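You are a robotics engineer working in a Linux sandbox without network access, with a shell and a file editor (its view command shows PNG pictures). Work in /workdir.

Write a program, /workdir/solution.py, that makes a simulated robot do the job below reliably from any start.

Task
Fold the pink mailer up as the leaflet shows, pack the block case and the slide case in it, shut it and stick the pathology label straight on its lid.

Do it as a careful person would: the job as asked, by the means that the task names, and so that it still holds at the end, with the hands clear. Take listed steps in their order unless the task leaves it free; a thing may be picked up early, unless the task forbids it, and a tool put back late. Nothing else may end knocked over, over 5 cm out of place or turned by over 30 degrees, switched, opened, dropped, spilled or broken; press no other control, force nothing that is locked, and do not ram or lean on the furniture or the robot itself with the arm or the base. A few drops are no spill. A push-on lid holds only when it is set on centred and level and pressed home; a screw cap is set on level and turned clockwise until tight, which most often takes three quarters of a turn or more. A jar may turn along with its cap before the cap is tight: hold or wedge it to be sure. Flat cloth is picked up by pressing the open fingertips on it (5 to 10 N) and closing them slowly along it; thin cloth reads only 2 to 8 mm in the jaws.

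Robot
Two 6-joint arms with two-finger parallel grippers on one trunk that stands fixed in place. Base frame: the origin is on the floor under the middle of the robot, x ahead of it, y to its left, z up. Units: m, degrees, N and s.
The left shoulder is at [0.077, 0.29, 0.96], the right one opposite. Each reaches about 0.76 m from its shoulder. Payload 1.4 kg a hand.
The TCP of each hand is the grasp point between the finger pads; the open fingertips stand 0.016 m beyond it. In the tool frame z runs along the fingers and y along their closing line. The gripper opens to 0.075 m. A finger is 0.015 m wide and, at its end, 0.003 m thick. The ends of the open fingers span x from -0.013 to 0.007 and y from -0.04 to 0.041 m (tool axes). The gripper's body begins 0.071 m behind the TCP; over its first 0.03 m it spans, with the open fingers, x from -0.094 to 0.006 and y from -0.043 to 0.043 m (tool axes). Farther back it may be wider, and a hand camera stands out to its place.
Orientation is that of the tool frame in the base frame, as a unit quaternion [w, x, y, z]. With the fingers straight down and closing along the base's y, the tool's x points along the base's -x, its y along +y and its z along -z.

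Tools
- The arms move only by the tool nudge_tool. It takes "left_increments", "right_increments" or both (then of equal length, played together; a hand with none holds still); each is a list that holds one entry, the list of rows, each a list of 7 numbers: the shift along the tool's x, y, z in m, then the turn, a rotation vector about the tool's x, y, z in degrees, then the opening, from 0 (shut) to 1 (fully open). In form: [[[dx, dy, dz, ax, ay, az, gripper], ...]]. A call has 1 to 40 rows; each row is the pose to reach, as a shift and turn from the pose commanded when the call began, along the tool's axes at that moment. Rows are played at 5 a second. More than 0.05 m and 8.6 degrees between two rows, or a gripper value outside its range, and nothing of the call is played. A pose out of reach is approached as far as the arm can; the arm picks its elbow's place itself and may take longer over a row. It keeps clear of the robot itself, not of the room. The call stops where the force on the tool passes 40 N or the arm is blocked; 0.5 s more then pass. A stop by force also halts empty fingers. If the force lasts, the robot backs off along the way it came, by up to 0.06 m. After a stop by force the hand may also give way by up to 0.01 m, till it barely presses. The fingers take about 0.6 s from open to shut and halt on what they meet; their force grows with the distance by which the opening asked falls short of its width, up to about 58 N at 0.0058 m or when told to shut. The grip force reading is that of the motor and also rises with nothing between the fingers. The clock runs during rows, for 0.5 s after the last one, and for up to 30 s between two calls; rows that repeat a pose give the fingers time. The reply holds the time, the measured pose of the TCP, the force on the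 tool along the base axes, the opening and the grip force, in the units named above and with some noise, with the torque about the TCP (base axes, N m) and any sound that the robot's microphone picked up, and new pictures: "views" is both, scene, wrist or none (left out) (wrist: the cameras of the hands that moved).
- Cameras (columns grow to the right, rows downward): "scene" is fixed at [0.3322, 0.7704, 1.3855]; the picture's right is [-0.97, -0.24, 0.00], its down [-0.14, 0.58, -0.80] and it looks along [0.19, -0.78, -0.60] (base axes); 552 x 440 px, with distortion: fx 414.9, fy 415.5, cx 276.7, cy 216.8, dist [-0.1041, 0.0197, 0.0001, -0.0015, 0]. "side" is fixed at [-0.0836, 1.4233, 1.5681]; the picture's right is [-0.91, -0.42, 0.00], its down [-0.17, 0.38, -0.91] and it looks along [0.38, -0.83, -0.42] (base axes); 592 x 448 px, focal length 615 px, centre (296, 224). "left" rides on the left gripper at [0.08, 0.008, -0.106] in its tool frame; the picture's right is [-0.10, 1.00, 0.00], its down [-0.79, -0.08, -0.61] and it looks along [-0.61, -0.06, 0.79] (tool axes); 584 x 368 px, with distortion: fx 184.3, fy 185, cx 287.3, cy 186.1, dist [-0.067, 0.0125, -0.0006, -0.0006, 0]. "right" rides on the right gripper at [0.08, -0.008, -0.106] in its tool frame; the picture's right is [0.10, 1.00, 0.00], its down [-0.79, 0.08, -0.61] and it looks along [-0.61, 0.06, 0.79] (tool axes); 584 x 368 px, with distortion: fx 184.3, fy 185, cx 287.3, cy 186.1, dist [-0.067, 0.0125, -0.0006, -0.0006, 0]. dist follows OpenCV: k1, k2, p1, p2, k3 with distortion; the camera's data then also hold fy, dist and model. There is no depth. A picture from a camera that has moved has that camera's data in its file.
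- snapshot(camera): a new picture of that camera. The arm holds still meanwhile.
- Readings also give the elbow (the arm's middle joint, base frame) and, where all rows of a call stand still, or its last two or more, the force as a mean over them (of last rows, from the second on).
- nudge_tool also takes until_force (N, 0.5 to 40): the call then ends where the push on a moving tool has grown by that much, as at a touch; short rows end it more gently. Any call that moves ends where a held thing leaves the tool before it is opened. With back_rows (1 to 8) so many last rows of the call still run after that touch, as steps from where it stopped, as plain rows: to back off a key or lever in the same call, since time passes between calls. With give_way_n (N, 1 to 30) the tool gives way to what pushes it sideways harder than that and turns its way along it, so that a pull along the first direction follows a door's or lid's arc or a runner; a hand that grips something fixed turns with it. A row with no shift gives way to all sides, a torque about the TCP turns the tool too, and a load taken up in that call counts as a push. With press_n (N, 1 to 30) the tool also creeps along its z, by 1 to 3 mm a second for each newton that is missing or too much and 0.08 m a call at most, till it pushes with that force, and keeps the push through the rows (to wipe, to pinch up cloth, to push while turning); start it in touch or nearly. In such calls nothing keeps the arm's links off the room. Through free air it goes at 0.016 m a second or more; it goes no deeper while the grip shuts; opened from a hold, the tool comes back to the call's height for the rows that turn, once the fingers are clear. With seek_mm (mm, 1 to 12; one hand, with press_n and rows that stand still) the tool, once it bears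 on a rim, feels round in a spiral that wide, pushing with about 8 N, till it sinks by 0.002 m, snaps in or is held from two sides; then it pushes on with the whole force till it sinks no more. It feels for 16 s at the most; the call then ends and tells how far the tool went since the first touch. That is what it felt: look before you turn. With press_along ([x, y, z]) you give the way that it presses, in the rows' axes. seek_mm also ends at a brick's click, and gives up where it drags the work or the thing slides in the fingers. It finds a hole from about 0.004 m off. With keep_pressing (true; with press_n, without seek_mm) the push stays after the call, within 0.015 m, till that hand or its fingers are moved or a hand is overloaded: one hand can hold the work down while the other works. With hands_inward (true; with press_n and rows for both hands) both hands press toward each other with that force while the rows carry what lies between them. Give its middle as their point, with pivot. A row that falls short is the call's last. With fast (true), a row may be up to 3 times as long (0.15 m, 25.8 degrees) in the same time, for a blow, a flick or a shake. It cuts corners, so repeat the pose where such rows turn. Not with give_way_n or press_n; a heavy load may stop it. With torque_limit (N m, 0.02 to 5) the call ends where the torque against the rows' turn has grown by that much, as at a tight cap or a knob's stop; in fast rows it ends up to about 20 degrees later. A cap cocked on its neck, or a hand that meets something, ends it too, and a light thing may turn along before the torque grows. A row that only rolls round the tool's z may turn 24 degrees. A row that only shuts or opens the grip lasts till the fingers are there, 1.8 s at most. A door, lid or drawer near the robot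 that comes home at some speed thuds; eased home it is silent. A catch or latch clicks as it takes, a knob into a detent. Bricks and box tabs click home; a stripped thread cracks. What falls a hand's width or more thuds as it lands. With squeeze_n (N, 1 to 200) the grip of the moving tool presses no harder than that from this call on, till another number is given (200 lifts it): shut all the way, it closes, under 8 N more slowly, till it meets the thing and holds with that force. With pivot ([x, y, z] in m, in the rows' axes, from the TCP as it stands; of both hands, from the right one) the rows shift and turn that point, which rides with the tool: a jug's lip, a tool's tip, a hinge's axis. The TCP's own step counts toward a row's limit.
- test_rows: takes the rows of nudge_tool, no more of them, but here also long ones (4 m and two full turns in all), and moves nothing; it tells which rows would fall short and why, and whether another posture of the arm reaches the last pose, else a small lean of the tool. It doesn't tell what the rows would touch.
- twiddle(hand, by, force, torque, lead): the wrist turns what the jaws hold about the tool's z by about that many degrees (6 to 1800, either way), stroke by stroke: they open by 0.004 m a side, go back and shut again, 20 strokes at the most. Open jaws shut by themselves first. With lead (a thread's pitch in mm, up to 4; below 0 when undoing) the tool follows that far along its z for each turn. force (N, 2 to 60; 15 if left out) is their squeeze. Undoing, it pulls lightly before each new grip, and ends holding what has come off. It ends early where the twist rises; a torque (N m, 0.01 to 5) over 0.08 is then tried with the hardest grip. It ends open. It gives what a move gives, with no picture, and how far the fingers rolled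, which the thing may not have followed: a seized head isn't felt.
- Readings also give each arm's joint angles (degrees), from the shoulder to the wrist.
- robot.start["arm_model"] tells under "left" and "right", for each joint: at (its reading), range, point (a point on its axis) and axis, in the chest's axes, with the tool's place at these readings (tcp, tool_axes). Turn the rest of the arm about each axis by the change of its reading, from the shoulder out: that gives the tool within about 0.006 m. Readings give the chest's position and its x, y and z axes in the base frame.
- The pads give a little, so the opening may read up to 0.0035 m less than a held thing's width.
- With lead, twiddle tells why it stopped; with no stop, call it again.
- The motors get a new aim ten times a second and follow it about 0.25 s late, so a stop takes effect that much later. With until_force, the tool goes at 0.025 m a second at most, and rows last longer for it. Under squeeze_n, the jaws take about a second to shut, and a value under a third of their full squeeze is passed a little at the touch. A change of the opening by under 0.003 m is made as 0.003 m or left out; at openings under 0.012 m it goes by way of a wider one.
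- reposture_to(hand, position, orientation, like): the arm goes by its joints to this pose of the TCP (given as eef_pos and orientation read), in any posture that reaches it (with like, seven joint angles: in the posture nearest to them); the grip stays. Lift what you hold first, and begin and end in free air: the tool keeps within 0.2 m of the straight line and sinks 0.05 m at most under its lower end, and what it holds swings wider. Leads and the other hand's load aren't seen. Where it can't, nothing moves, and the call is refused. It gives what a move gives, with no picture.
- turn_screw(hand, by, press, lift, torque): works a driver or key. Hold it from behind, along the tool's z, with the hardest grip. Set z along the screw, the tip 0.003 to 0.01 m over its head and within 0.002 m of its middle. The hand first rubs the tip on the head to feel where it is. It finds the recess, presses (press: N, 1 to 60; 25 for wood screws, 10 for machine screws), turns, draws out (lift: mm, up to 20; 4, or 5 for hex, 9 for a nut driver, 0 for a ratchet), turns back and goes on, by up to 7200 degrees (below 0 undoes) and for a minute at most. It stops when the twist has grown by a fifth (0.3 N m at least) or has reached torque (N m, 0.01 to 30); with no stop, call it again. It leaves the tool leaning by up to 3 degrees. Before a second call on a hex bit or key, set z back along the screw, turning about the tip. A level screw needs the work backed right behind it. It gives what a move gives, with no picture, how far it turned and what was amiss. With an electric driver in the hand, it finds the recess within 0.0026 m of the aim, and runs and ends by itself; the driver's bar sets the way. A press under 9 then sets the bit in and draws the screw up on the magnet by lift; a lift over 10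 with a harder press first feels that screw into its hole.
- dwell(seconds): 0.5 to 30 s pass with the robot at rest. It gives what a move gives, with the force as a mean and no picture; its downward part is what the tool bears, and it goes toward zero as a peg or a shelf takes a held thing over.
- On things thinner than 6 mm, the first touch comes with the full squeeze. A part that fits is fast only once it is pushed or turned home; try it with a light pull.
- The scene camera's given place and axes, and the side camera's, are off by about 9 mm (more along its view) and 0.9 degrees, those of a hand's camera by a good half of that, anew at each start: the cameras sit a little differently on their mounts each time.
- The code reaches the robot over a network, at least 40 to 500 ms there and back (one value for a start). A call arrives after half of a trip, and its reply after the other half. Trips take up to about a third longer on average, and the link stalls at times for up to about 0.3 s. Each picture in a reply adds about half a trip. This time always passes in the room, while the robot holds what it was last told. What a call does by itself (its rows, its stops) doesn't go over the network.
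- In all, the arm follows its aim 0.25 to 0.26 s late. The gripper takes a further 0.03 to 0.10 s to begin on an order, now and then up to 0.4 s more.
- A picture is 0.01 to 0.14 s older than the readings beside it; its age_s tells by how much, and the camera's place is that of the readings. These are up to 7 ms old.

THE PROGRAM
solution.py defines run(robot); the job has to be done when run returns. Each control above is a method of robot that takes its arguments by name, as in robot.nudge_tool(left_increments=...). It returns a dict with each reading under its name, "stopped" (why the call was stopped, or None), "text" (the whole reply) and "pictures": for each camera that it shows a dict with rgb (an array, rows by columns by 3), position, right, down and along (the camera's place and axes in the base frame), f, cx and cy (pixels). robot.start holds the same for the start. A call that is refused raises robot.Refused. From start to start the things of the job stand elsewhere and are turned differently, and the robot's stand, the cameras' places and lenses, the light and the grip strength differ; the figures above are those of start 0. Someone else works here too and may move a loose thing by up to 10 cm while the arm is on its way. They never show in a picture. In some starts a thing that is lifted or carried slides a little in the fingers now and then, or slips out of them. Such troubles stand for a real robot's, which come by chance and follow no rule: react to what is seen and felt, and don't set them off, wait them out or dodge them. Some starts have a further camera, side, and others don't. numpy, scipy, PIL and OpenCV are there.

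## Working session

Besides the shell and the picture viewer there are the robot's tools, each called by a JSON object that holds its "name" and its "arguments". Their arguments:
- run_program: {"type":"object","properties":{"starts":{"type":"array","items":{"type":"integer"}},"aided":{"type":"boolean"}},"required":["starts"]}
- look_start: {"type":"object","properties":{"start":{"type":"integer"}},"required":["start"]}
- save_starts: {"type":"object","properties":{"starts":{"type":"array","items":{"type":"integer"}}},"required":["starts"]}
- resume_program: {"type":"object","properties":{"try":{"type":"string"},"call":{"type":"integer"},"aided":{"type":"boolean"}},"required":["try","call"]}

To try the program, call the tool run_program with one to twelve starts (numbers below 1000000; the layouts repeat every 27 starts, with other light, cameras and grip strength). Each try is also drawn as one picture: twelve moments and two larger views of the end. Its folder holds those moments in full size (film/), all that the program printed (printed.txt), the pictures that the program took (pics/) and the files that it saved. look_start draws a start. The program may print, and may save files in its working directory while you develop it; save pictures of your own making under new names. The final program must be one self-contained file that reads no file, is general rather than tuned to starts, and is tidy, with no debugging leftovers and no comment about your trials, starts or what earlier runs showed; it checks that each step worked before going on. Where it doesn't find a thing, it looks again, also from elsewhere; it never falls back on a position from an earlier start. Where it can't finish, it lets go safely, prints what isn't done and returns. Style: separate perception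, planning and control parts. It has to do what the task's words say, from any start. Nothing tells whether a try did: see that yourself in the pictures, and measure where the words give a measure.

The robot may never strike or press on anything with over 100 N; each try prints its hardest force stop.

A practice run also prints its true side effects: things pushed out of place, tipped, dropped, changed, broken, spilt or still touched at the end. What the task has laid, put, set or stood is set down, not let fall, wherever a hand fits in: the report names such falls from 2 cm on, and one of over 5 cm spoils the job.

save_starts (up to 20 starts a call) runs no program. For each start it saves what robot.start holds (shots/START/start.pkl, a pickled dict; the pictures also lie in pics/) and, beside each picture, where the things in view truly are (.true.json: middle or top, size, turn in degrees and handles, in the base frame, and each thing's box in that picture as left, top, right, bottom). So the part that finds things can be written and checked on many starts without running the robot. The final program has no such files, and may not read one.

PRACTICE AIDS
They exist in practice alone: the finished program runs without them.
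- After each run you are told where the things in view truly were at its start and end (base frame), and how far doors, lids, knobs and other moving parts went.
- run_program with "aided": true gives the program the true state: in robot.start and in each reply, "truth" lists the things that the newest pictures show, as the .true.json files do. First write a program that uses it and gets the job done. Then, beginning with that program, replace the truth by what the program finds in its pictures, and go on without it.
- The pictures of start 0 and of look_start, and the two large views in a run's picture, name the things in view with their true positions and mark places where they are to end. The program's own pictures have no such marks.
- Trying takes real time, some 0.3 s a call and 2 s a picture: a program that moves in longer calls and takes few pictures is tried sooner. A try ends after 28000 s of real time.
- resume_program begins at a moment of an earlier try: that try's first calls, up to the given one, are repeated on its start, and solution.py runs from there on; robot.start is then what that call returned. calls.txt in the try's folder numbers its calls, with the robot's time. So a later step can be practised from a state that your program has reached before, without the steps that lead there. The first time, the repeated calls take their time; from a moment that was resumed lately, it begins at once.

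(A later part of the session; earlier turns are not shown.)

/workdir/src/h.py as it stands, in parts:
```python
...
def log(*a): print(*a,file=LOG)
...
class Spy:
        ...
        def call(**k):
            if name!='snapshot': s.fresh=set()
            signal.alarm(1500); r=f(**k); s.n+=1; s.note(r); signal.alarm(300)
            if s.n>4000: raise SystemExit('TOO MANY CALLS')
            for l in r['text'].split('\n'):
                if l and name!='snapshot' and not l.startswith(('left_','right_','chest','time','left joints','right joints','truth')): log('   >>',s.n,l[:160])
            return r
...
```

{"name": "run_program", "arguments": {"starts": [0,1,2,4,8,17], "aided": true}}

```text
start 0: the program ran to its end; ended at 516 s after 269 calls; force stops 0; side effects: none; picture: runs/070_start0/film.png
truly, at the start (base frame, m): pink mailer middle [0.431, 0.192, 0.741], turned -110.0 degrees; block case middle [0.547, -0.183, 0.758], turned -102.0 degrees; pink mailer inside top [0.434, 0.191, 0.743], turned -110.0 degrees; slide case middle [0.477, -0.168, 0.757], turned -102.0 degrees; pathology label middle [0.646, -0.204, 0.823], turned -102.0 degrees; pink mailer right front ear middle [0.318, 0.125, 0.741], turned to -0.0 degrees (shut 90.0, open 0.0); pink mailer front wall middle [0.353, 0.221, 0.741], turned to 0.0 degrees (shut 90.0, open 0.0); pink mailer right outer wall middle [0.39, 0.085, 0.741], turned to -0.0 degrees (shut 90.0, open 0.0); pink mailer right wall top middle [0.378, 0.052, 0.741], turned to -0.0 degrees (shut 90.0, open 0.0); pink mailer right inner wall middle [0.366, 0.02, 0.741], turned to -0.0 degrees (shut 90.0, open 0.0); pink mailer right back ear middle [0.471, 0.068, 0.741], turned to 0.0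 degrees (shut 90.0, open 0.0); pink mailer left front ear middle [0.39, 0.317, 0.741], turned to -0.0 degrees (shut 90.0, open 0.0); pink mailer back wall middle [0.509, 0.163, 0.741], turned to -0.0 degrees (shut 90.0, open 0.0); pink mailer left outer wall middle [0.471, 0.3, 0.741], turned to -0.0 degrees (shut 90.0, open 0.0); pink mailer right lid wing middle [0.551, 0.046, 0.741], turned to 0.0 degrees (shut 90.0, open 0.0); pink mailer left wall top middle [0.483, 0.333, 0.741], turned to -0.0 degrees (shut 90.0, open 0.0)
truly, at the end (base frame, m): pink mailer middle [0.418, 0.135, 0.742], turned -92.0 degrees; block case middle [0.547, -0.183, 0.758], turned -102.0 degrees; pink mailer inside top [0.422, 0.135, 0.743], turned -92.0 degrees; slide case middle [0.477, -0.168, 0.757], turned -102.0 degrees; pathology label middle [0.646, -0.204, 0.823], turned -102.0 degrees; pink mailer left front ear middle [0.387, 0.215, 0.774], turned to 93.1 degrees (shut 90.0, open 0.0); pink mailer left inner wall middle [0.424, 0.319, 0.742], turned to 0.0 degrees (shut 90.0, open 0.0); pink mailer left wall top middle [0.423, 0.285, 0.742], turned to -0.0 degrees (shut 90.0, open 0.0); pink mailer left outer wall middle [0.422, 0.25, 0.742], turned to 0.0 degrees (shut 90.0, open 0.0); pink mailer front wall middle [0.362, 0.137, 0.772], turned to 82.0 degrees (shut 90.0, open 0.0); pink mailer left back ear middle [0.502, 0.209, 0.764], turned to 97.9 degrees (shut 90.0, open 0.0); pink mailer right front ear middle [0.382, 0.059, 0.774], turned to 95.6 degrees (shut 90.0, open 0.0); pink mailer back wall middle [0.501, 0.133, 0.742], turned to 0.0 degrees (shut 90.0, open 0.0); pink mailer left lid wing middle [0.585, 0.225, 0.742], turned to 0.2 degrees (shut 90.0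, open 0.0); pink mailer right inner wall middle [0.412, -0.048, 0.742], turned to 0.0 degrees (shut 90.0, open 0.0); dispatch board middle [0.596, -0.193, 0.744], turned -102.0 degrees
truly, parts that move: pink mailer right front ear turns from 90 (shut) to 0 (open) degrees: -0 at the start, -25.6 to 162.3 on the way, 95.6 at the end; pink mailer front wall turns from 90 (shut) to 0 (open) degrees: 0 at the start, 0 to 145.7 on the way, 82 at the end; pink mailer right outer wall turns from 90 (shut) to 0 (open) degrees: -0 at the start, -0 to 0.6 on the way, 0 at the end; pink mailer right wall top turns from 90 (shut) to 0 (open) degrees: -0 at the start, -0 to 0.3 on the way, -0 at the end; pink mailer right inner wall turns from 90 (shut) to 0 (open) degrees: -0 at the start, -0 to 0.3 on the way, 0 at the end; pink mailer right back ear turns from 90 (shut) to 0 (open) degrees: 0 at the start, 0 to 0.5 on the way, 0 at the end; pink mailer left front ear turns from 90 (shut) to 0 (open) degrees: -0 at the start, -26.3 to 158.3 on the way, 93.1 at the end; pink mailer back wall turns from 90 (shut) to 0 (open) degrees: -0 at the start, -0 to 1.1 on the way, 0 at the end
Stopped: bending the right back ear up did not work. Not done: bending the right back ear up, folding the right back ear, making the back and right walls, making the left wall, packing the block case, packing the slide case, folding the tuck flap, folding the right wing, folding the left wing, shutting the lid, peeling the label off, laying the label on the lid, pressing the label down.

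start 1: the program ran to its end; ended at 1203 s after 695 calls; force stops 0; side effects: none; picture: runs/070_start1/film.png
truly, at the start (base frame, m): pink mailer middle [0.478, 0.057, 0.741], turned -112.0 degrees; block case middle [0.638, -0.224, 0.758], turned -95.0 degrees; pink mailer inside top [0.482, 0.055, 0.743], turned -112.0 degrees; slide case middle [0.566, -0.217, 0.757], turned -95.0 degrees; pathology label middle [0.738, -0.233, 0.823], turned -95.0 degrees; pink mailer right front ear middle [0.364, -0.007, 0.741], turned to -0.0 degrees (shut 90.0, open 0.0); pink mailer front wall middle [0.402, 0.088, 0.741], turned to 0.0 degrees (shut 90.0, open 0.0); pink mailer right inner wall middle [0.409, -0.113, 0.741], turned to -0.0 degrees (shut 90.0, open 0.0); pink mailer right wall top middle [0.422, -0.082, 0.741], turned to -0.0 degrees (shut 90.0, open 0.0); pink mailer left front ear middle [0.442, 0.182, 0.741], turned to -0.0 degrees (shut 90.0, open 0.0); pink mailer right outer wall middle [0.435, -0.05, 0.741], turned to -0.0 degrees (shut 90.0, open 0.0); pink mailer right back ear middle [0.515, -0.069, 0.741], turned to 0.0 degrees (shut 90.0, open 0.0); pink mailer left outer wall middle [0.522, 0.163, 0.741], turned to -0.0 degrees (shut 90.0, open 0.0); pink mailer back wall middle [0.555, 0.025, 0.741], turned to -0.0 degrees (shut 90.0, open 0.0); pink mailer left wall top middle [0.535, 0.195, 0.741], turned to -0.0 degrees (shut 90.0, open 0.0); pink mailer right lid wing middle [0.594, -0.094, 0.741], turned to 0.0 degrees (shut 90.0, open 0.0)
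truly, at the end (base frame, m): pink mailer middle [0.42, 0.041, 0.741], turned -108.0 degrees; block case middle [0.416, 0.017, 0.753], turned 165.0 degrees; pink mailer inside top [0.424, 0.04, 0.743], turned -108.0 degrees; slide case middle [0.429, 0.072, 0.752], turned 161.0 degrees; pathology label middle [0.738, -0.233, 0.823], turned -95.0 degrees; pink mailer left wall top middle [0.445, 0.117, 0.805], turned to 82.5 degrees (shut 90.0, open 0.0); pink mailer left front ear middle [0.418, 0.126, 0.771], turned to 89.5 degrees (shut 90.0, open 0.0); pink mailer left lid wing middle [0.438, 0.107, 0.814], turned to 99.8 degrees (shut 90.0, open 0.0); pink mailer tuck flap middle [0.364, 0.06, 0.858], turned to 41.6 degrees (shut 90.0, open 0.0); pink mailer left outer wall middle [0.446, 0.12, 0.773], turned to 89.6 degrees (shut 90.0, open 0.0); pink mailer left inner wall middle [0.444, 0.114, 0.775], turned to 96.8 degrees (shut 90.0, open 0.0); pink mailer left back ear middle [0.472, 0.108, 0.771], turned to 89.5 degrees (shut 90.0, open 0.0); pink mailer front wall middle [0.371, 0.057, 0.773], turned to 90.8 degrees (shut 90.0, open 0.0); pink mailer lid middle [0.429, 0.038, 0.833], turned to 54.5 degrees (shut 90.0, open 0.0); pink mailer right wall top middle [0.395, -0.035, 0.805], turned to 80.2 degrees (shut 90.0, open 0.0); pink mailer right lid wing middle [0.395, -0.023, 0.814], turned to 98.5 degrees (shut 90.0, open 0.0)
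truly, parts that move: pink mailer right front ear turns from 90 (shut) to 0 (open) degrees: -0 at the start, -27.9 to 162.5 on the way, 89.5 at the end; pink mailer front wall turns from 90 (shut) to 0 (open) degrees: 0 at the start, 0 to 146.6 on the way, 90.8 at the end; pink mailer right inner wall turns from 90 (shut) to 0 (open) degrees: -0 at the start, -0 to 101.4 on the way, 99 at the end; pink mailer right wall top turns from 90 (shut) to 0 (open) degrees: -0 at the start, -0.1 to 97 on the way, 80.2 at the end; pink mailer left front ear turns from 90 (shut) to 0 (open) degrees: -0 at the start, -27.9 to 153.7 on the way, 89.5 at the end; pink mailer right outer wall turns from 90 (shut) to 0 (open) degrees: -0 at the start, -0 to 90.8 on the way, 89.6 at the end; pink mailer right back ear turns from 90 (shut) to 0 (open) degrees: 0 at the start, 0 to 169.4 on the way, 89.5 at the end; pink mailer left outer wall turns from 90 (shut) to 0 (open) degrees: -0 at the start, -0 to 90.4 on the way, 89.6 at the end
Stopped: shutting the lid did not work. Not done: shutting the lid, peeling the label off, laying the label on the lid, pressing the label down.

start 2: the program ran to its end; ended at 1272 s after 648 calls; force stops 0; side effects: none; picture: runs/070_start2/film.png
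truly, at the start (base frame, m): pink mailer middle [0.404, 0.277, 0.741], turned -104.0 degrees; block case middle [0.47, -0.11, 0.758], turned -90.0 degrees; pink mailer inside top [0.408, 0.277, 0.743], turned -104.0 degrees; slide case middle [0.398, -0.11, 0.757], turned -90.0 degrees; pathology label middle [0.571, -0.11, 0.823], turned -90.0 degrees; pink mailer right front ear middle [0.3, 0.198, 0.741], turned to -0.0 degrees (shut 90.0, open 0.0); pink mailer right wall top middle [0.368, 0.132, 0.741], turned to -0.0 degrees (shut 90.0, open 0.0); pink mailer right outer wall middle [0.377, 0.166, 0.741], turned to -0.0 degrees (shut 90.0, open 0.0); pink mailer right inner wall middle [0.36, 0.099, 0.741], turned to -0.0 degrees (shut 90.0, open 0.0); pink mailer front wall middle [0.324, 0.297, 0.741], turned to 0.0 degrees (shut 90.0, open 0.0); pink mailer right back ear middle [0.459, 0.158, 0.741], turned to 0.0 degrees (shut 90.0, open 0.0); pink mailer back wall middle [0.485, 0.257, 0.741], turned to -0.0 degrees (shut 90.0, open 0.0); pink mailer left front ear middle [0.35, 0.397, 0.741], turned to -0.0 degrees (shut 90.0, open 0.0); pink mailer right lid wing middle [0.541, 0.146, 0.741], turned to 0.0 degrees (shut 90.0, open 0.0); pink mailer left outer wall middle [0.432, 0.389, 0.741], turned to -0.0 degrees (shut 90.0, open 0.0); pink mailer lid middle [0.564, 0.238, 0.741], turned to -0.0 degrees (shut 90.0, open 0.0)
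truly, at the end (base frame, m): pink mailer middle [0.32, 0.062, 0.741], turned -98.0 degrees; block case middle [0.321, 0.035, 0.753], turned 170.0 degrees; slide case middle [0.33, 0.091, 0.752], turned 169.0 degrees; pathology label middle [0.571, -0.11, 0.823], turned -90.0 degrees; pink mailer left wall top middle [0.332, 0.141, 0.805], turned to 82.5 degrees (shut 90.0, open 0.0); pink mailer left lid wing middle [0.327, 0.129, 0.814], turned to 99.4 degrees (shut 90.0, open 0.0); pink mailer left front ear middle [0.304, 0.145, 0.771], turned to 89.5 degrees (shut 90.0, open 0.0); pink mailer left outer wall middle [0.332, 0.144, 0.773], turned to 89.6 degrees (shut 90.0, open 0.0); pink mailer left inner wall middle [0.331, 0.137, 0.775], turned to 96.8 degrees (shut 90.0, open 0.0); pink mailer left back ear middle [0.36, 0.137, 0.771], turned to 89.5 degrees (shut 90.0, open 0.0); pink mailer tuck flap middle [0.264, 0.07, 0.871], turned to 12.0 degrees (shut 90.0, open 0.0); pink mailer lid middle [0.33, 0.06, 0.833], turned to 55.4 degrees (shut 90.0, open 0.0); pink mailer front wall middle [0.27, 0.069, 0.773], turned to 90.7 degrees (shut 90.0, open 0.0); pink mailer back wall middle [0.371, 0.054, 0.773], turned to 90.3 degrees (shut 90.0, open 0.0); pink mailer right wall top middle [0.309, -0.018, 0.805], turned to 80.9 degrees (shut 90.0, open 0.0); pink mailer right lid wing middle [0.307, -0.007, 0.814], turned to 96.9 degrees (shut 90.0, open 0.0)
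truly, parts that move: pink mailer right front ear turns from 90 (shut) to 0 (open) degrees: -0 at the start, -26.1 to 161.3 on the way, 89.5 at the end; pink mailer right wall top turns from 90 (shut) to 0 (open) degrees: -0 at the start, -0 to 82.4 on the way, 80.9 at the end; pink mailer right outer wall turns from 90 (shut) to 0 (open) degrees: -0 at the start, -0.2 to 90.7 on the way, 89.6 at the end; pink mailer right inner wall turns from 90 (shut) to 0 (open) degrees: -0 at the start, -1.6 to 112 on the way, 98.3 at the end; pink mailer front wall turns from 90 (shut) to 0 (open) degrees: 0 at the start, 0 to 145.9 on the way, 90.7 at the end; pink mailer right back ear turns from 90 (shut) to 0 (open) degrees: 0 at the start, 0 to 170.7 on the way, 89.5 at the end; pink mailer back wall turns from 90 (shut) to 0 (open) degrees: -0 at the start, -0 to 91.2 on the way, 90.3 at the end; pink mailer left front ear turns from 90 (shut) to 0 (open) degrees: -0 at the start, -26.6 to 157.2 on the way, 89.5 at the end
Stopped: folding the tuck flap did not work. Not done: folding the tuck flap, shutting the lid, peeling the label off, laying the label on the lid, pressing the label down.

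start 4: the program ran to its end; ended at 988 s after 568 calls; force stops 0; side effects: none; picture: runs/070_start4/film.png
truly, at the start (base frame, m): pink mailer middle [0.402, 0.119, 0.741], turned 5.0 degrees; block case middle [0.466, -0.225, 0.758], turned -89.0 degrees; pink mailer inside top [0.402, 0.123, 0.743], turned 5.0 degrees; slide case middle [0.394, -0.226, 0.757], turned -89.0 degrees; pathology label middle [0.566, -0.223, 0.823], turned -89.0 degrees; pink mailer left outer wall middle [0.287, 0.108, 0.741], turned to -0.0 degrees (shut 90.0, open 0.0); pink mailer left wall top middle [0.253, 0.105, 0.741], turned to -0.0 degrees (shut 90.0, open 0.0); pink mailer left front ear middle [0.307, 0.028, 0.741], turned to -0.0 degrees (shut 90.0, open 0.0); pink mailer left inner wall middle [0.219, 0.102, 0.741], turned to -0.0 degrees (shut 90.0, open 0.0); pink mailer left back ear middle [0.292, 0.191, 0.741], turned to 0.0 degrees (shut 90.0, open 0.0); pink mailer front wall middle [0.41, 0.036, 0.741], turned to 0.0 degrees (shut 90.0, open 0.0); pink mailer back wall middle [0.394, 0.202, 0.741], turned to -0.0 degrees (shut 90.0, open 0.0); pink mailer left lid wing middle [0.292, 0.274, 0.741], turned to 0.0 degrees (shut 90.0, open 0.0); pink mailer lid middle [0.387, 0.283, 0.741], turned to -0.0 degrees (shut 90.0, open 0.0); pink mailer right front ear middle [0.512, 0.047, 0.741], turned to -0.0 degrees (shut 90.0, open 0.0); pink mailer right outer wall middle [0.516, 0.129, 0.741], turned to -0.0 degrees (shut 90.0, open 0.0)
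truly, at the end (base frame, m): pink mailer middle [0.396, 0.023, 0.741], turned -88.0 degrees; block case middle [0.404, 0.0, 0.753], turned -179.0 degrees; pink mailer inside top [0.4, 0.023, 0.743], turned -88.0 degrees; slide case middle [0.396, -0.227, 0.757], turned -88.0 degrees; pathology label middle [0.566, -0.223, 0.823], turned -89.0 degrees; pink mailer left wall top middle [0.394, 0.103, 0.805], turned to 81.5 degrees (shut 90.0, open 0.0); pink mailer right wall top middle [0.4, -0.107, 0.788], turned to 39.8 degrees (shut 90.0, open 0.0); pink mailer left front ear middle [0.364, 0.102, 0.772], turned to 89.4 degrees (shut 90.0, open 0.0); pink mailer right inner wall middle [0.399, -0.082, 0.808], turned to 62.9 degrees (shut 90.0, open 0.0); pink mailer left outer wall middle [0.394, 0.107, 0.773], turned to 89.6 degrees (shut 90.0, open 0.0); pink mailer left inner wall middle [0.394, 0.1, 0.775], turned to 97.7 degrees (shut 90.0, open 0.0); dispatch board middle [0.516, -0.224, 0.744], turned -89.0 degrees; pink mailer right outer wall middle [0.399, -0.083, 0.763], turned to 42.6 degrees (shut 90.0, open 0.0); pink mailer left back ear middle [0.453, 0.105, 0.778], turned to 89.3 degrees (shut 90.0, open 0.0); pink mailer right front ear middle [0.369, -0.058, 0.772], turned to 89.4 degrees (shut 90.0, open 0.0); pink mailer left lid wing middle [0.53, 0.122, 0.816], turned to 0.7 degrees (shut 90.0, open 0.0)
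truly, parts that move: pink mailer left outer wall turns from 90 (shut) to 0 (open) degrees: -0 at the start, -0 to 90.5 on the way, 89.6 at the end; pink mailer left wall top turns from 90 (shut) to 0 (open) degrees: -0 at the start, -0.1 to 98.6 on the way, 81.5 at the end; pink mailer left front ear turns from 90 (shut) to 0 (open) degrees: -0 at the start, -27.9 to 158.3 on the way, 89.4 at the end; pink mailer left inner wall turns from 90 (shut) to 0 (open) degrees: -0 at the start, -1.6 to 98.9 on the way, 97.7 at the end; pink mailer left back ear turns from 90 (shut) to 0 (open) degrees: 0 at the start, 0 to 170.5 on the way, 89.3 at the end; pink mailer front wall turns from 90 (shut) to 0 (open) degrees: 0 at the start, 0 to 146.4 on the way, 89 at the end; pink mailer back wall turns from 90 (shut) to 0 (open) degrees: -0 at the start, -0.1 to 88.8 on the way, 41.3 at the end; pink mailer left lid wing turns from 90 (shut) to 0 (open) degrees: 0 at the start, 0 to 0.8 on the way, 0.7 at the end
Stopped: the mailer is not to be seen. Not done: packing the slide case, folding the tuck flap, folding the right wing, folding the left wing, shutting the lid, peeling the label off, laying the label on the lid, pressing the label down.

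start 8: the program ran to its end; ended at 1112 s after 644 calls; force stops 0; side effects: none; picture: runs/070_start8/film.png
truly, at the start (base frame, m): pink mailer middle [0.486, 0.223, 0.741], turned 144.0 degrees; block case middle [0.52, -0.16, 0.758], turned -90.0 degrees; pink mailer inside top [0.484, 0.22, 0.743], turned 144.0 degrees; slide case middle [0.448, -0.16, 0.757], turned -90.0 degrees; pathology label middle [0.621, -0.16, 0.823], turned -90.0 degrees; pink mailer right back ear middle [0.355, 0.218, 0.741], turned to 0.0 degrees (shut 90.0, open 0.0); pink mailer right lid wing middle [0.312, 0.147, 0.741], turned to 0.0 degrees (shut 90.0, open 0.0); pink mailer right outer wall middle [0.393, 0.291, 0.741], turned to -0.0 degrees (shut 90.0, open 0.0); pink mailer back wall middle [0.437, 0.156, 0.741], turned to -0.0 degrees (shut 90.0, open 0.0); pink mailer right wall top middle [0.365, 0.312, 0.741], turned to -0.0 degrees (shut 90.0, open 0.0); pink mailer lid middle [0.389, 0.09, 0.741], turned to -0.0 degrees (shut 90.0, open 0.0); pink mailer right inner wall middle [0.338, 0.332, 0.741], turned to -0.0 degrees (shut 90.0, open 0.0); pink mailer tuck flap middle [0.343, 0.028, 0.741], turned to -0.0 degrees (shut 90.0, open 0.0); pink mailer right front ear middle [0.452, 0.349, 0.741], turned to -0.0 degrees (shut 90.0, open 0.0); pink mailer left back ear middle [0.52, 0.097, 0.741], turned to 0.0 degrees (shut 90.0, open 0.0); pink mailer left lid wing middle [0.465, 0.034, 0.741], turned to 0.0 degrees (shut 90.0, open 0.0)
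truly, at the end (base frame, m): pink mailer middle [0.41, 0.024, 0.741], turned -94.0 degrees; block case middle [0.409, -0.003, 0.753], turned -180.0 degrees; pink mailer inside top [0.414, 0.023, 0.743], turned -94.0 degrees; slide case middle [0.41, 0.053, 0.752], turned 175.0 degrees; pathology label middle [0.412, 0.01, 0.804], turned -94.0 degrees; pink mailer left wall top middle [0.416, 0.104, 0.805], turned to 82.8 degrees (shut 90.0, open 0.0); pink mailer left front ear middle [0.387, 0.105, 0.772], turned to 89.5 degrees (shut 90.0, open 0.0); pink mailer left outer wall middle [0.416, 0.107, 0.773], turned to 89.6 degrees (shut 90.0, open 0.0); pink mailer left inner wall middle [0.416, 0.1, 0.775], turned to 96.5 degrees (shut 90.0, open 0.0); pink mailer left lid wing middle [0.416, 0.091, 0.78], turned to 100.0 degrees (shut 90.0, open 0.0); pink mailer left back ear middle [0.444, 0.102, 0.771], turned to 89.5 degrees (shut 90.0, open 0.0); pink mailer right wall top middle [0.405, -0.056, 0.805], turned to 79.6 degrees (shut 90.0, open 0.0); pink mailer right front ear middle [0.376, -0.054, 0.772], turned to 89.5 degrees (shut 90.0, open 0.0); pink mailer right outer wall middle [0.405, -0.06, 0.773], turned to 89.6 degrees (shut 90.0, open 0.0); pink mailer right inner wall middle [0.405, -0.053, 0.775], turned to 99.6 degrees (shut 90.0, open 0.0); pink mailer right lid wing middle [0.407, -0.046, 0.779], turned to 96.6 degrees (shut 90.0, open 0.0)
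truly, parts that move: pink mailer right back ear turns from 90 (shut) to 0 (open) degrees: 0 at the start, 0 to 166.3 on the way, 89.5 at the end; pink mailer right lid wing turns from 90 (shut) to 0 (open) degrees: 0 at the start, 0 to 166.4 on the way, 96.6 at the end; pink mailer right outer wall turns from 90 (shut) to 0 (open) degrees: -0 at the start, -0 to 90.6 on the way, 89.6 at the end; pink mailer back wall turns from 90 (shut) to 0 (open) degrees: -0 at the start, -0.4 to 91.2 on the way, 91.2 at the end; pink mailer right wall top turns from 90 (shut) to 0 (open) degrees: -0 at the start, -0 to 88.7 on the way, 79.6 at the end; pink mailer lid turns from 90 (shut) to 0 (open) degrees: -0 at the start, -6.3 to 91.5 on the way, 91.5 at the end; pink mailer right inner wall turns from 90 (shut) to 0 (open) degrees: -0 at the start, -0 to 111 on the way, 99.6 at the end; pink mailer tuck flap turns from 90 (shut) to 0 (open) degrees: -0 at the start, -0.3 to 115.4 on the way, 88.1 at the end

start 17: the program ran to its end; ended at 1363 s after 645 calls; force stops 0; side effects: post slides was dropped, not set down; slide case was let fall 11 cm into its place; picture: runs/070_start17/film.png
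truly, at the start (base frame, m): pink mailer middle [0.415, -0.028, 0.741], turned 53.0 degrees; block case middle [0.54, -0.28, 0.758], turned -88.0 degrees; pink mailer inside top [0.412, -0.026, 0.743], turned 53.0 degrees; slide case middle [0.468, -0.281, 0.757], turned -88.0 degrees; pathology label middle [0.641, -0.277, 0.823], turned -88.0 degrees; pink mailer lid middle [0.284, 0.072, 0.741], turned to -0.0 degrees (shut 90.0, open 0.0); pink mailer left lid wing middle [0.227, -0.004, 0.741], turned to 0.0 degrees (shut 90.0, open 0.0); pink mailer tuck flap middle [0.223, 0.119, 0.741], turned to -0.0 degrees (shut 90.0, open 0.0); pink mailer back wall middle [0.349, 0.022, 0.741], turned to -0.0 degrees (shut 90.0, open 0.0); pink mailer left inner wall middle [0.303, -0.174, 0.741], turned to -0.0 degrees (shut 90.0, open 0.0); pink mailer left back ear middle [0.288, -0.06, 0.741], turned to 0.0 degrees (shut 90.0, open 0.0); pink mailer left wall top middle [0.324, -0.147, 0.741], turned to -0.0 degrees (shut 90.0, open 0.0); pink mailer right lid wing middle [0.342, 0.147, 0.741], turned to 0.0 degrees (shut 90.0, open 0.0); pink mailer left front ear middle [0.417, -0.159, 0.741], turned to -0.0 degrees (shut 90.0, open 0.0); pink mailer left outer wall middle [0.345, -0.12, 0.741], turned to -0.0 degrees (shut 90.0, open 0.0); pink mailer right back ear middle [0.412, 0.103, 0.741], turned to 0.0 degrees (shut 90.0, open 0.0)
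truly, at the end (base frame, m): pink mailer middle [0.428, 0.044, 0.741], turned -89.0 degrees; block case middle [0.429, 0.017, 0.753], turned -179.0 degrees; pink mailer inside top [0.432, 0.044, 0.743], turned -89.0 degrees; slide case middle [0.469, -0.293, 0.764], turned -115.0 degrees; pathology label middle [0.641, -0.277, 0.823], turned -88.0 degrees; pink mailer left lid wing middle [0.48, 0.139, 0.854], turned to 0.2 degrees (shut 90.0, open 0.0); pink mailer left wall top middle [0.427, 0.124, 0.805], turned to 80.6 degrees (shut 90.0, open 0.0); pink mailer left front ear middle [0.398, 0.123, 0.772], turned to 89.6 degrees (shut 90.0, open 0.0); pink mailer left outer wall middle [0.427, 0.127, 0.773], turned to 89.6 degrees (shut 90.0, open 0.0); pink mailer left inner wall middle [0.427, 0.12, 0.775], turned to 98.7 degrees (shut 90.0, open 0.0); pink mailer left back ear middle [0.457, 0.124, 0.772], turned to 89.9 degrees (shut 90.0, open 0.0); dispatch board middle [0.59, -0.278, 0.744], turned -88.0 degrees; pink mailer right lid wing middle [0.482, -0.051, 0.854], turned to 0.1 degrees (shut 90.0, open 0.0); pink mailer right wall top middle [0.429, -0.037, 0.805], turned to 90.2 degrees (shut 90.0, open 0.0); pink mailer tuck flap middle [0.483, 0.044, 0.932], turned to 0.0 degrees (shut 90.0, open 0.0); pink mailer front wall middle [0.376, 0.043, 0.773], turned to 89.4 degrees (shut 90.0, open 0.0)
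truly, parts that move: pink mailer lid turns from 90 (shut) to 0 (open) degrees: -0 at the start, -0.6 to -0 on the way, -0.5 at the end; pink mailer left lid wing turns from 90 (shut) to 0 (open) degrees: 0 at the start, 0 to 0.3 on the way, 0.2 at the end; pink mailer tuck flap turns from 90 (shut) to 0 (open) degrees: -0 at the start, -0 to -0 on the way, 0 at the end; pink mailer back wall turns from 90 (shut) to 0 (open) degrees: -0 at the start, -0 to 90.3 on the way, 89.4 at the end; pink mailer left inner wall turns from 90 (shut) to 0 (open) degrees: -0 at the start, -0 to 99.8 on the way, 98.7 at the end; pink mailer left back ear turns from 90 (shut) to 0 (open) degrees: 0 at the start, 0 to 169.9 on the way, 89.9 at the end; pink mailer left wall top turns from 90 (shut) to 0 (open) degrees: -0 at the start, -0.1 to 98.2 on the way, 80.6 at the end; pink mailer right lid wing turns from 90 (shut) to 0 (open) degrees: 0 at the start, 0 to 0.2 on the way, 0.1 at the end
Stopped: packing the slide case did not work. Not done: packing the slide case, folding the tuck flap, folding the right wing, folding the left wing, shutting the lid, peeling the label off, laying the label on the lid, pressing the label down.
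```

```bash
cd /workdir; cat > dev/s.sh <<'E'
#!/bin/bash
# step sequence of runs: s.sh 070
for r in /workdir/runs/$1*; do echo "--- $(basename $r)"; grep "^==\|FAIL" $r/log.txt | sed 's/ | call / /; s/ [0-9]*s$//; s/== //; s/ the / /g; s/FAILURE/!!/; s/ing / /; s/slid blank into place/slide/; s/left /l-/; s/right /r-/' | cut -c1-${W:-80} | tr '\n' ';'; echo; done
E
chmod +x dev/s.sh; dev/s.sh 070; sed -n '/bending the right back ear/,$p' runs/070_start0/log.txt | grep -v "visit\|park\|SEE" | head -19 | cut -c1-150
```

```text
--- 070_start0
slide 18;slide 27;study blank 36;bend a front ear up 58;bend front wall up 71;rais front wall 81;straighten l-front ear 94;fold front wall 104;fold l-front ear 129;bend l-back ear up 140;bend l-back ear up 150;fold l-back ear 160;fold r-front ear 179;bend r-back ear up 192; !! mailer has moved approach<hold_down<hold_floor;slide 203;bend r-back ear up 212;bend r-back ear up 225;bend r-back ear up 235;bend r-back ear up 245;bend r-back ear up 255; !! bend r-back ear up did not work ;end call 269 516s M(418 135 2|-92 t0) F=82 RFE=96 LFE=93 LBE=98;
--- 070_start1
slide 18;slide 27;study blank 36;bend a front ear up 56;bend front wall up 69;slide 83;rais front wall 93;slide 111;slide 121;straighten l-front ear 130;fold front wall 144;fold l-front ear 169;bend l-back ear up 180;bend l-back ear up 190;fold l-back ear 200;fold r-front ear 223;bend r-back ear up 236;fold r-back ear 250;mak back and r-walls 271;mak l-wall 341;pack block case 370;pack slide case 400;fold tuck flap 424;fold r-wing 445;fold l-wing 464;shutt lid 492;shutt lid 538;shutt lid 582;shutt lid 626; !! mailer has moved approach<back_up<shut_lid;shutt lid 639;shutt lid 683; !! there is no room for hands choose<fit_beside<back_up; !! shutt lid did not work ;end call 695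 1202s M(420 41 1|-108 t0) F=91 B=91? Lid=54 Tk=42 RFE=90? RBE=90? R;
--- 070_start17
slide 18;slide 27;slide 36;slide 45;slide 54;slide 63;study blank 72;bend a front ear up 94;bend front wall up 107;rais front wall 117;straighten l-front ear 132;fold front wall 142;fold l-front ear 167;bend l-back ear up 182;bend l-back ear up 196;fold l-back ear 206;slide 231;fold l-back ear 241;fold r-front ear 261;bend r-back ear up 274;fold r-back ear 288;mak back and r-walls 309;mak l-wall 412;pack block case 449;pack slide case 479; !! slide case is not in hand check_hold<pack;pack slide case 505; !! slide case is not in hand check_hold<pack;pack slide case 524; !! slide case was not found spot<hover<pack;pack slide case 549; !! slide case was not found spot<hover<pack;pack slide case 574; !! slide case was not found spot<hover<pack;pack slide case 599; !! slide case was not found spot<hover<pack; !! pack slide case did not work ;end call 645 1362s M(428 44 1|-89 t0) F=89 B=89? RFE=90? RBE=90? RO=90? RT=90 RI;
--- 070_start2
slide 18;slide 27;study blank 36;bend a front ear up 56;bend front wall up 69;rais front wall 79;straighten l-front ear 96;fold front wall 106;fold l-front ear 123;slide 134;bend l-back ear up 144;fold l-back ear 157;fold r-front ear 176;bend r-back ear up 189;bend r-back ear up 203;bend r-back ear up 213;fold r-back ear 223;slide 246;mak back and r-walls 256;mak l-wall 352;slid box into place 381;pack block case 398;pack slide case 422;fold tuck flap 446;fold r-wing 467;fold l-wing 486;shutt lid 516; !! there is no room for hands choose<fit_beside<back_up;shutt lid 527;shutt lid 571;fold tuck flap 615; !! there is no room for hands choose<fit_beside<hold_wall;fold tuck flap 621; !! there is no room for hands choose<fit_beside<hold_wall;fold tuck flap 627; !!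 there is no room for hands choose<fit_beside<hold_wall;fold tuck flap 633; !! there is no room for hands choose<fit_beside<hold_wall;fold tuck flap 639; !! there is no room for hands choose<fit_beside<hold_wall; !! fold tuck flap did not work ;end call 648 1272s M(320 62 1|-98 t0) F=91 B=90 Lid=55 Tk=12 RFE=90? RBE=90? RO=;
--- 070_start4
slide 18;slide 27;slide 36;slide 45;study blank 54;bend a front ear up 76;bend front wall up 89;rais front wall 99;straighten l-front ear 112;fold front wall 123;fold l-front ear 146;bend l-back ear up 161;bend l-back ear up 175;fold l-back ear 185;fold r-front ear 204;bend r-back ear up 217; !! mailer has moved approach<hold_down<hold_floor;slide 228;bend r-back ear up 237;bend r-back ear up 250;bend r-back ear up 260;bend r-back ear up 270;fold r-back ear 280;mak back and r-walls 299;mak l-wall 424;slid box into place 479;pack block case 508;pack slide case 530; !! no free way for r-hand route<travel<pack; !! mailer is not to be seen look;end call 568 988s M(396 23 1|-88 t0) F=89? B=41? RFE=89 RBE=84? RO=43 RT=40 RI=6;
--- 070_start8
slide 18;slide 27;slide 36;slide 45;slide 54;study blank 63;bend a front ear up 85;bend front wall up 98;rais front wall 108;straighten l-front ear 121;fold front wall 131;fold l-front ear 156;bend l-back ear up 167;bend l-back ear up 177;bend l-back ear up 187;bend l-back ear up 197;fold l-back ear 207;fold r-front ear 228;bend r-back ear up 241; !! mailer has moved approach<hold_down<hold_floor;slide 252;bend r-back ear up 261;bend r-back ear up 274;bend r-back ear up 284;fold r-back ear 294;mak back and r-walls 313;mak l-wall 376;slid box into place 405;pack block case 426;pack slide case 448;fold tuck flap 471;fold r-wing 490;fold l-wing 509;shutt lid 540;peel label off 588;lay label on lid 609;press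 label down 627;end call 644 1112s M(410 24 1|-94 t0) F=89? B=91? Lid=92? Tk=88? RFE=90 RBE=90? ;
== bending the right back ear up | call 192 376s
   choose 16 fit_beside<hold_down<hold_floor 80 [] [153. 155.  20.  50.  62.  16.  24. 265. 256. 275. 256.]
   193 let_up<hold_down L[-51 25 31] e[-0.2 -0.2 2.5] F[-1 1 -1] w0.0 g40
   194 travel<approach L[-24 21 18] e[0.6 -3.4 -3.2] F[-1 1 0] w0.0 g40
   true M(418 130 2|-95 t0) F=82 RFE=96 LFE=93 LBE=98 | err [3.0 1.9 -3.6]-0.1  
 FAILURE the mailer has moved approach<hold_down<hold_floor
   197 let_go<withdraw L[-51 16 59] e[0.1 -2.0 -4.4] F[0 0 -1] w20.0
   true M(418 130 2|-95 t0) F=82 RFE=96 LFE=93 LBE=98 | err [4.6 -0.9 -3.6]-0.3  
== sliding the blank into place | call 203 395s
   choose 20 stroke<slide 1 [1, 20, array([-184.,    0.,    3.]), array([184.,   0.,   3.])] [179. 123.  20.  50.  58.  40.  83. 402. 391. 412. 392.]
   204 travel<slide L[-183 -4 25] e[1.2 -4.1 -2.7] F[1 -0 1] w0.0 g45
   205 travel<slide R[184 -5 23] e[-0.4 -5.4 -5.1] F[-0 0 2] w0.0 g45
   true M(418 130 2|-95 t0) F=82 RFE=96 LFE=93 LBE=98 | err [0.7 -0.7 -3.6]-0.1  
   208 slide L[-179 -3 4] e[0.7 -3.4 1.1] F[-1 -1 9] w0.0 g45 R[191 -2 3] e[3.0 -1.5 -0.2] F[1 -2 11] w0.0 g45
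   209 slide L[-184 -17 5] e[-0.2 3.9 1.6] F[0 4 4] w0.0 g45 R[185 12 4] e[2.2 -0.3 0.6] F[2 -4 6] w0.0 g44
   210 slide L[-184 -19 47] e[-0.3 -2.0 -2.3] F[-0 0 -1] w0.0 g44 R[185 11 48] e[0.1 -0.4 -0.8] F[-0 1 -1] w0.0 g44
   true M(418 134 2|-92 t0) F=82 RFE=96 LFE=93 LBE=98 | err [1.3 -1.0 -3.6]-0.1  
== bending the right back ear up | call 212 410s
   choose 17 fit_beside<hold_down<hold_floor 151 [] [155. 154.  20.  50.  62.  17.  22. 260. 251. 270. 253.]
```

```bash
cd /workdir && cat > dev/catch.sh <<'E'
#!/bin/bash
for r in /workdir/runs/$1*; do echo "-- $(basename $r)"; grep "^== bending\|^== making\|catch" $r/log.txt | sed 's/== bending the //; s/ up | call.*//; s/travel<catch //; s/catch<start_[a-z]* //; s/ w[0-9.]*//g; s/ g[0-9]*//g; s/||//; s/^ *[0-9]* //; s/M([^)]*)//' | awk '/^[LR]\[/{printf "%s%s", (n%3==0? "\n  " name " ":" | "), $0; n++; next}{name=$0; gsub(/== |bending a |making the | ear| wall.*|ack|ight|eft/,"",name); n=0}' | sed 's/  */ /g' | grep "${2:-.}" | cut -c1-${W:-190}; done
E
chmod +x dev/catch.sh; dev/catch.sh 070 ' [lr] b '; grep -n "ear" src/a_geom.py | head
```

```text
-- 070_start0
 l b L[-115 73 4] e[-0.9 -3.4 0.2] F[-0 -0 7] | L[-102 69 7] e[12.2 -6.9 2.7] F[-5 -1 1] | L[-62 57 35] e[23.3 -19.1 -12.2] F[-0 -1 -1] LBE=4
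 l b L[-116 76 4] e[-2.5 -0.1 0.2] F[-1 1 7] | L[-101 71 8] e[12.7 -5.4 3.1] F[-4 0 0] | L[-75 63 35] e[9.6 -12.9 -12.5] F[-2 2 -0] LBE=63
 r b R[118 75 8] e[2.7 -3.8 -0.7] F[2 1 5] | R[105 72 10] e[-9.8 -7.1 2.2] F[7 -2 2] | R[71 55 37] e[-15.1 -23.9 -13.4] F[2 -3 0] 
 r b R[120 76 7] e[4.9 -3.1 -1.0] F[1 -1 6] | R[105 71 10] e[-10.4 -8.1 2.4] F[7 -0 4] | R[70 55 39] e[-16.6 -24.5 -11.3] F[3 -3 0] 
 r b R[122 77 7] e[7.2 -2.2 -1.1] F[1 0 7] | R[105 72 10] e[-10.4 -7.5 2.2] F[8 -1 4] | R[71 56 38] e[-15.6 -23.6 -12.1] F[2 -2 -0] 
 r b R[122 75 7] e[7.0 -4.3 -1.0] F[2 -1 5] | R[105 71 10] e[-10.3 -8.5 2.5] F[5 -1 3] | R[70 56 37] e[-15.9 -23.2 -13.2] F[2 -3 -0] 
 r b R[120 78 8] e[5.4 -0.8 -0.7] F[1 -1 6] | R[105 72 10] e[-10.0 -6.8 2.2] F[6 2 4] | R[71 57 39] e[-15.3 -22.7 -11.4] F[2 -4 0] 
-- 070_start1
 l b L[-114 75 6] e[-0.4 -0.9 1.8] F[1 0 7] | L[-101 72 10] e[12.5 -4.4 3.7] F[-5 0 0] | L[-62 60 36] e[22.7 -15.7 -12.6] F[-1 -4 -1] LBE=7
 l b L[-114 71 7] e[-0.6 -4.8 2.3] F[-0 -3 5] | L[-104 73 15] e[10.1 -2.8 8.0] F[-6 -1 0] LBE=10 | L[-69 63 35] e[15.4 -12.7 -14.1] F[-2 -4 -1] LBE=74
 r b R[118 71 8] e[3.0 -4.6 0.1] F[1 -2 5] | R[104 63 12] e[-11.1 -13.3 3.9] F[5 -3 0] | R[90 63 42] e[4.0 -12.7 -8.4] F[6 -3 4] RBE=44
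-- 070_start17
 l b L[-115 73 4] e[-1.2 -3.3 0.2] F[0 -1 7] | L[-103 69 7] e[11.2 -7.1 2.8] F[-5 -1 0] | L[-64 61 36] e[20.9 -15.4 -10.6] F[-2 -3 -0] 
 l b L[-115 76 4] e[-1.5 -0.0 0.4] F[-0 0 6] | L[-105 73 7] e[8.8 -3.4 2.3] F[-5 2 2] | L[-64 63 37] e[21.0 -14.1 -9.8] F[-1 -2 1] LBE=10
 r b R[117 75 5] e[3.0 -0.8 0.6] F[-0 2 7] | R[102 71 8] e[-12.1 -5.4 3.6] F[4 3 -0] | R[85 71 43] e[0.4 -5.8 -4.7] F[6 -2 3] RBE=50
-- 070_start2
 l b L[-112 75 4] e[1.6 -1.0 -0.4] F[-1 0 6] | L[-103 72 5] e[11.3 -3.9 1.4] F[-6 -0 3] | L[-81 73 46] e[4.3 -3.7 -0.5] F[-4 2 4] LBE=59
 r b R[121 80 10] e[5.1 -1.6 -0.6] F[2 -0 7] | R[77 54 23] e[-39.6 -27.5 13.1] F[1 -1 0] | R[74 54 37] e[-13.4 -27.5 -16.1] F[3 -3 0] 
 r b R[122 79 10] e[5.7 -2.3 -0.9] F[1 0 7] | R[106 70 13] e[-10.7 -11.5 2.6] F[6 -0 3] | R[74 52 34] e[-13.6 -29.7 -18.4] F[1 -2 1] RBE=3
 r b R[121 79 10] e[5.0 -2.2 -0.8] F[2 -2 6] | R[106 70 13] e[-10.4 -11.6 2.7] F[6 -0 2] | R[90 64 32] e[2.3 -17.9 -20.7] F[4 -2 0] RBE=44
-- 070_start4
 l b L[-116 69 5] e[-2.6 -7.1 0.6] F[0 -2 6] | L[-74 59 14] e[39.4 -16.6 9.4] F[-0 -1 0] | L[-65 59 35] e[20.3 -17.9 -12.7] F[-1 -1 -1] 
 l b L[-116 72 5] e[-2.3 -3.8 0.4] F[-1 -2 5] | L[-105 70 6] e[8.8 -6.3 1.8] F[-6 0 0] | L[-89 71 41] e[-4.3 -5.6 -6.2] F[-5 -0 2] LBE=48
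 r b R[117 72 8] e[2.6 -4.0 -0.1] F[1 -3 6] F=80 | R[103 65 11] e[-11.4 -10.5 2.7] F[6 1 1] | R[69 59 39] e[-17.3 -17.5 -11.9] F[2 -4 1] 
 r b R[119 72 8] e[4.4 -3.7 -0.5] F[2 -4 6] | R[105 68 10] e[-9.9 -7.7 2.2] F[7 -1 3] | R[68 58 38] e[-18.4 -17.4 -11.9] F[3 -3 0] 
 r b R[118 72 8] e[3.6 -4.3 -0.1] F[1 -3 6] | R[105 67 11] e[-10.3 -8.9 2.7] F[7 -3 1] | R[68 59 40] e[-18.2 -16.8 -10.8] F[2 -3 0] RBE=3
 r b R[117 74 8] e[2.6 -1.7 -0.1] F[1 -3 6] | R[105 69 12] e[-9.8 -6.6 3.5] F[6 -1 0] | R[78 65 40] e[-8.3 -10.6 -10.5] F[4 -3 2] RBE=66
-- 070_start8
 l b L[-114 72 5] e[-0.7 -3.6 0.7] F[1 -0 7] | L[-103 60 10] e[11.2 -15.6 5.2] F[-6 -2 1] | L[-60 58 35] e[25.1 -18.3 -13.0] F[-0 1 -0] 
 l b L[-115 75 5] e[-1.0 -1.3 0.5] F[-1 -1 6] | L[-101 69 9] e[12.3 -7.0 3.8] F[-6 0 0] | L[-60 60 36] e[24.8 -16.4 -11.7] F[-0 1 -1] 
 l b L[-114 72 5] e[-0.1 -4.0 0.5] F[-0 -0 6] | L[-101 68 8] e[12.3 -8.0 3.5] F[-5 1 0] | L[-60 59 35] e[25.2 -16.5 -12.5] F[-1 1 -2] 
 l b L[-115 73 5] e[-0.9 -3.0 0.4] F[0 -2 7] | L[-101 68 9] e[12.5 -8.1 3.7] F[-5 1 -0] | L[-89 69 40] e[-3.9 -7.0 -7.3] F[-6 1 2] LBE=43
 r b R[120 79 8] e[5.3 -0.2 -0.3] F[2 -0 6] | R[77 56 20] e[-38.1 -22.7 12.2] F[1 -2 1] | R[70 56 37] e[-15.8 -22.9 -13.5] F[2 -3 -0] 
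 r b R[121 76 8] e[5.6 -2.9 -0.6] F[1 0 7] | R[105 68 11] e[-9.9 -10.8 2.6] F[5 1 2] | R[69 56 37] e[-16.9 -22.9 -14.1] F[1 -4 -1] RBE=4
 r b R[120 78 8] e[4.5 -1.5 -0.4] F[1 -0 7] | R[105 72 12] e[-10.0 -6.9 3.7] F[5 1 1] | R[79 63 35] e[-7.3 -16.5 -16.2] F[3 -3 -0] RBE=60
140:            add(f'{side} {wall} ear', wall, (80, 83), (1, 0),
```

```bash
cd /workdir && dev/catch.sh 070 | grep -v ' [lr] b ' | sed 's/^\(.\{14\}\)[^|]*|/\1|/' | cut -c1-150
```

```text
-- 070_start0
 front L[-114 | L[-104 -75 7] e[9.7 0.6 1.9] F[-4 -2 -1] | L[-93 -75 38] e[2.7 1.0 -0.7] F[-4 -1 1] LFE=42
 frontall L[-1| L[-99 -76 13] e[3.9 7.6 2.8] F[-2 -6 -1] | L[-98 -45 60] e[4.7 2.5 -4.0] F[-1 -7 0] F=49 LFE=53
-- 070_start1
 front L[-115 | L[-104 -77 8] e[10.1 -0.8 3.0] F[-5 -2 -1] | L[-97 -76 34] e[-1.3 -0.4 -5.2] F[-5 -1 1] LFE=33
 frontall L[-1| L[-101 -76 16] e[1.7 7.3 4.9] F[-4 -7 -1] | L[-102 -53 55] e[0.9 -5.6 -9.1] F[-2 -8 1] R[29 22 -10] e[4.4 -2.5 -12.8] F[-0 -1 27]
 b and ralls || R[194 -11 6] e[-6.7 -1.3 1.9] F[5 -3 1] | R[125 -3 109] e[-16.5 6.5 -2.4] F[1 -1 -1] 
 b and ralls || R[193 -10 6] e[-7.3 -0.2 1.9] F[4 -3 2] | R[132 -7 108] e[-9.0 2.9 -3.6] F[2 -4 -1] RO=37 RT=24 RI=12
 lall | call 3| L[-193 -14 9] e[7.7 -4.3 3.9] F[-5 -2 -0] | L[-134 -11 107] e[7.7 -1.1 -5.8] F[-1 1 -1] LO=42 LT=15 LI=11
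-- 070_start17
 front L[-113 | L[-105 -73 7] e[8.8 2.7 2.3] F[-5 -2 -1] | L[-95 -73 36] e[0.6 3.0 -2.6] F[-5 -2 1] LFE=40
 frontall L[-1| L[-99 -77 13] e[3.7 6.9 3.2] F[-1 -5 0] | L[-101 -48 58] e[2.3 -1.0 -5.5] F[-3 -5 1] F=51 LFE=31
 b and ralls || L[-93 20 34] e[-3.8 -3.8 -3.9] F[-2 -4 15] R[194 -9 7] e[-6.6 0.9 2.0] F[5 -0 0] | R[125 -6 108] e[-16.3 3.6 -3.7] F[1 -1
 b and ralls || R[194 -11 7] e[-6.7 -1.4 2.1] F[3 -3 1] | R[133 -9 108] e[-8.3 1.3 -3.4] F[3 -2 -0] RO=37 RT=24 RI=12
 lall | call 4| L[-195 -13 7] e[5.7 -3.4 1.6] F[-4 -1 -0] | L[-137 -13 106] e[4.2 -3.0 -5.9] F[-2 1 -0] LO=36 LT=23 LI=13
-- 070_start2
 front L[-114 | L[-105 -76 6] e[9.2 -0.5 1.4] F[-6 -0 2] | L[-91 -76 39] e[4.2 0.3 1.0] F[-5 -2 2] LFE=46
 frontall L[-1| L[-96 -76 13] e[6.9 7.9 3.4] F[-2 -5 -1] | L[-99 -40 61] e[4.1 7.4 -2.5] F[-2 -5 -0] R[34 20 -13] e[8.7 -2.7 -15.7] F[3 -1 28] F=
 b and ralls || R[192 -8 5] e[-8.3 1.6 1.6] F[5 -1 3] | R[125 -6 106] e[-16.2 4.0 -5.0] F[3 -3 -1] 
 b and ralls || R[192 -11 5] e[-8.3 -1.4 1.7] F[5 -3 4] | R[130 -7 105] e[-11.5 3.1 -5.6] F[4 -3 0] RO=33 RT=33 RI=12
 lall | call 3| L[-192 -12 6] e[8.7 -2.4 1.2] F[-5 -1 -0] | L[-130 -11 105] e[11.1 -1.4 -6.4] F[-1 -1 -1] LT=37 LI=12
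-- 070_start4
 front L[-114 | L[-103 -75 6] e[10.3 0.8 1.3] F[-5 -3 -0] | L[-91 -74 39] e[4.4 1.7 0.0] F[-5 -1 0] LFE=45
 frontall L[-1| L[-97 -77 12] e[6.5 6.8 2.1] F[-3 -6 -1] | L[-98 -41 62] e[4.5 5.7 -1.1] F[-3 -5 1] F=58 LFE=40
 b and ralls || R[192 -9 5] e[-8.5 1.2 1.2] F[6 -0 3] | R[125 -7 107] e[-16.2 2.8 -4.8] F[1 -2 0] 
 b and ralls || R[192 -11 6] e[-8.6 -1.2 1.0] F[4 -2 -0] | R[132 -8 106] e[-9.9 1.8 -5.7] F[3 -3 -0] RO=32 RT=32 RI=12
 lall | call 4| L[-193 -12 6] e[7.2 -2.0 1.4] F[-5 2 1] | L[-124 -17 109] e[17.7 -7.2 -2.4] F[0 -1 -0] L
 lall | call 4| L[-192 -11 6] e[8.3 -0.9 1.7] F[-5 1 1] | L[-133 -12 108] e[8.6 -1.6 -3.7] F[-3 1 -1] LO=38 LT=23 LI=12
-- 070_start8
 front L[-114 | L[-104 -75 8] e[9.4 0.7 2.3] F[-5 -2 -1] | L[-91 -75 41] e[4.1 0.7 1.1] F[-6 -2 2] LFE=45
 frontall L[-1| L[-100 -76 14] e[3.2 7.6 4.0] F[-3 -6 -0] | L[-101 -46 60] e[2.2 1.3 -4.6] F[-1 -6 0] R[34 17 -12] e[8.9 -5.3 -14.7] F[1 -1 28] 
 b and ralls || R[171 4 25] e[-29.4 14.3 13.6] F[1 -0 -0] | R[125 -5 115] e[-16.7 5.2 -3.5] F[2 -3 -0] 
 b and ralls || R[194 -12 6] e[-6.6 -1.7 1.7] F[5 -4 3] | R[131 -6 107] e[-10.5 4.1 -4.5] F[4 -2 0] RO=36 RT=29 RI=12
 lall | call 3| L[-191 -12 8] e[9.0 -1.7 2.7] F[-3 -2 0] | L[-132 -10 109] e[9.5 0.1 -3.7] F[-2 1 0] LT=31 LI=12
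```

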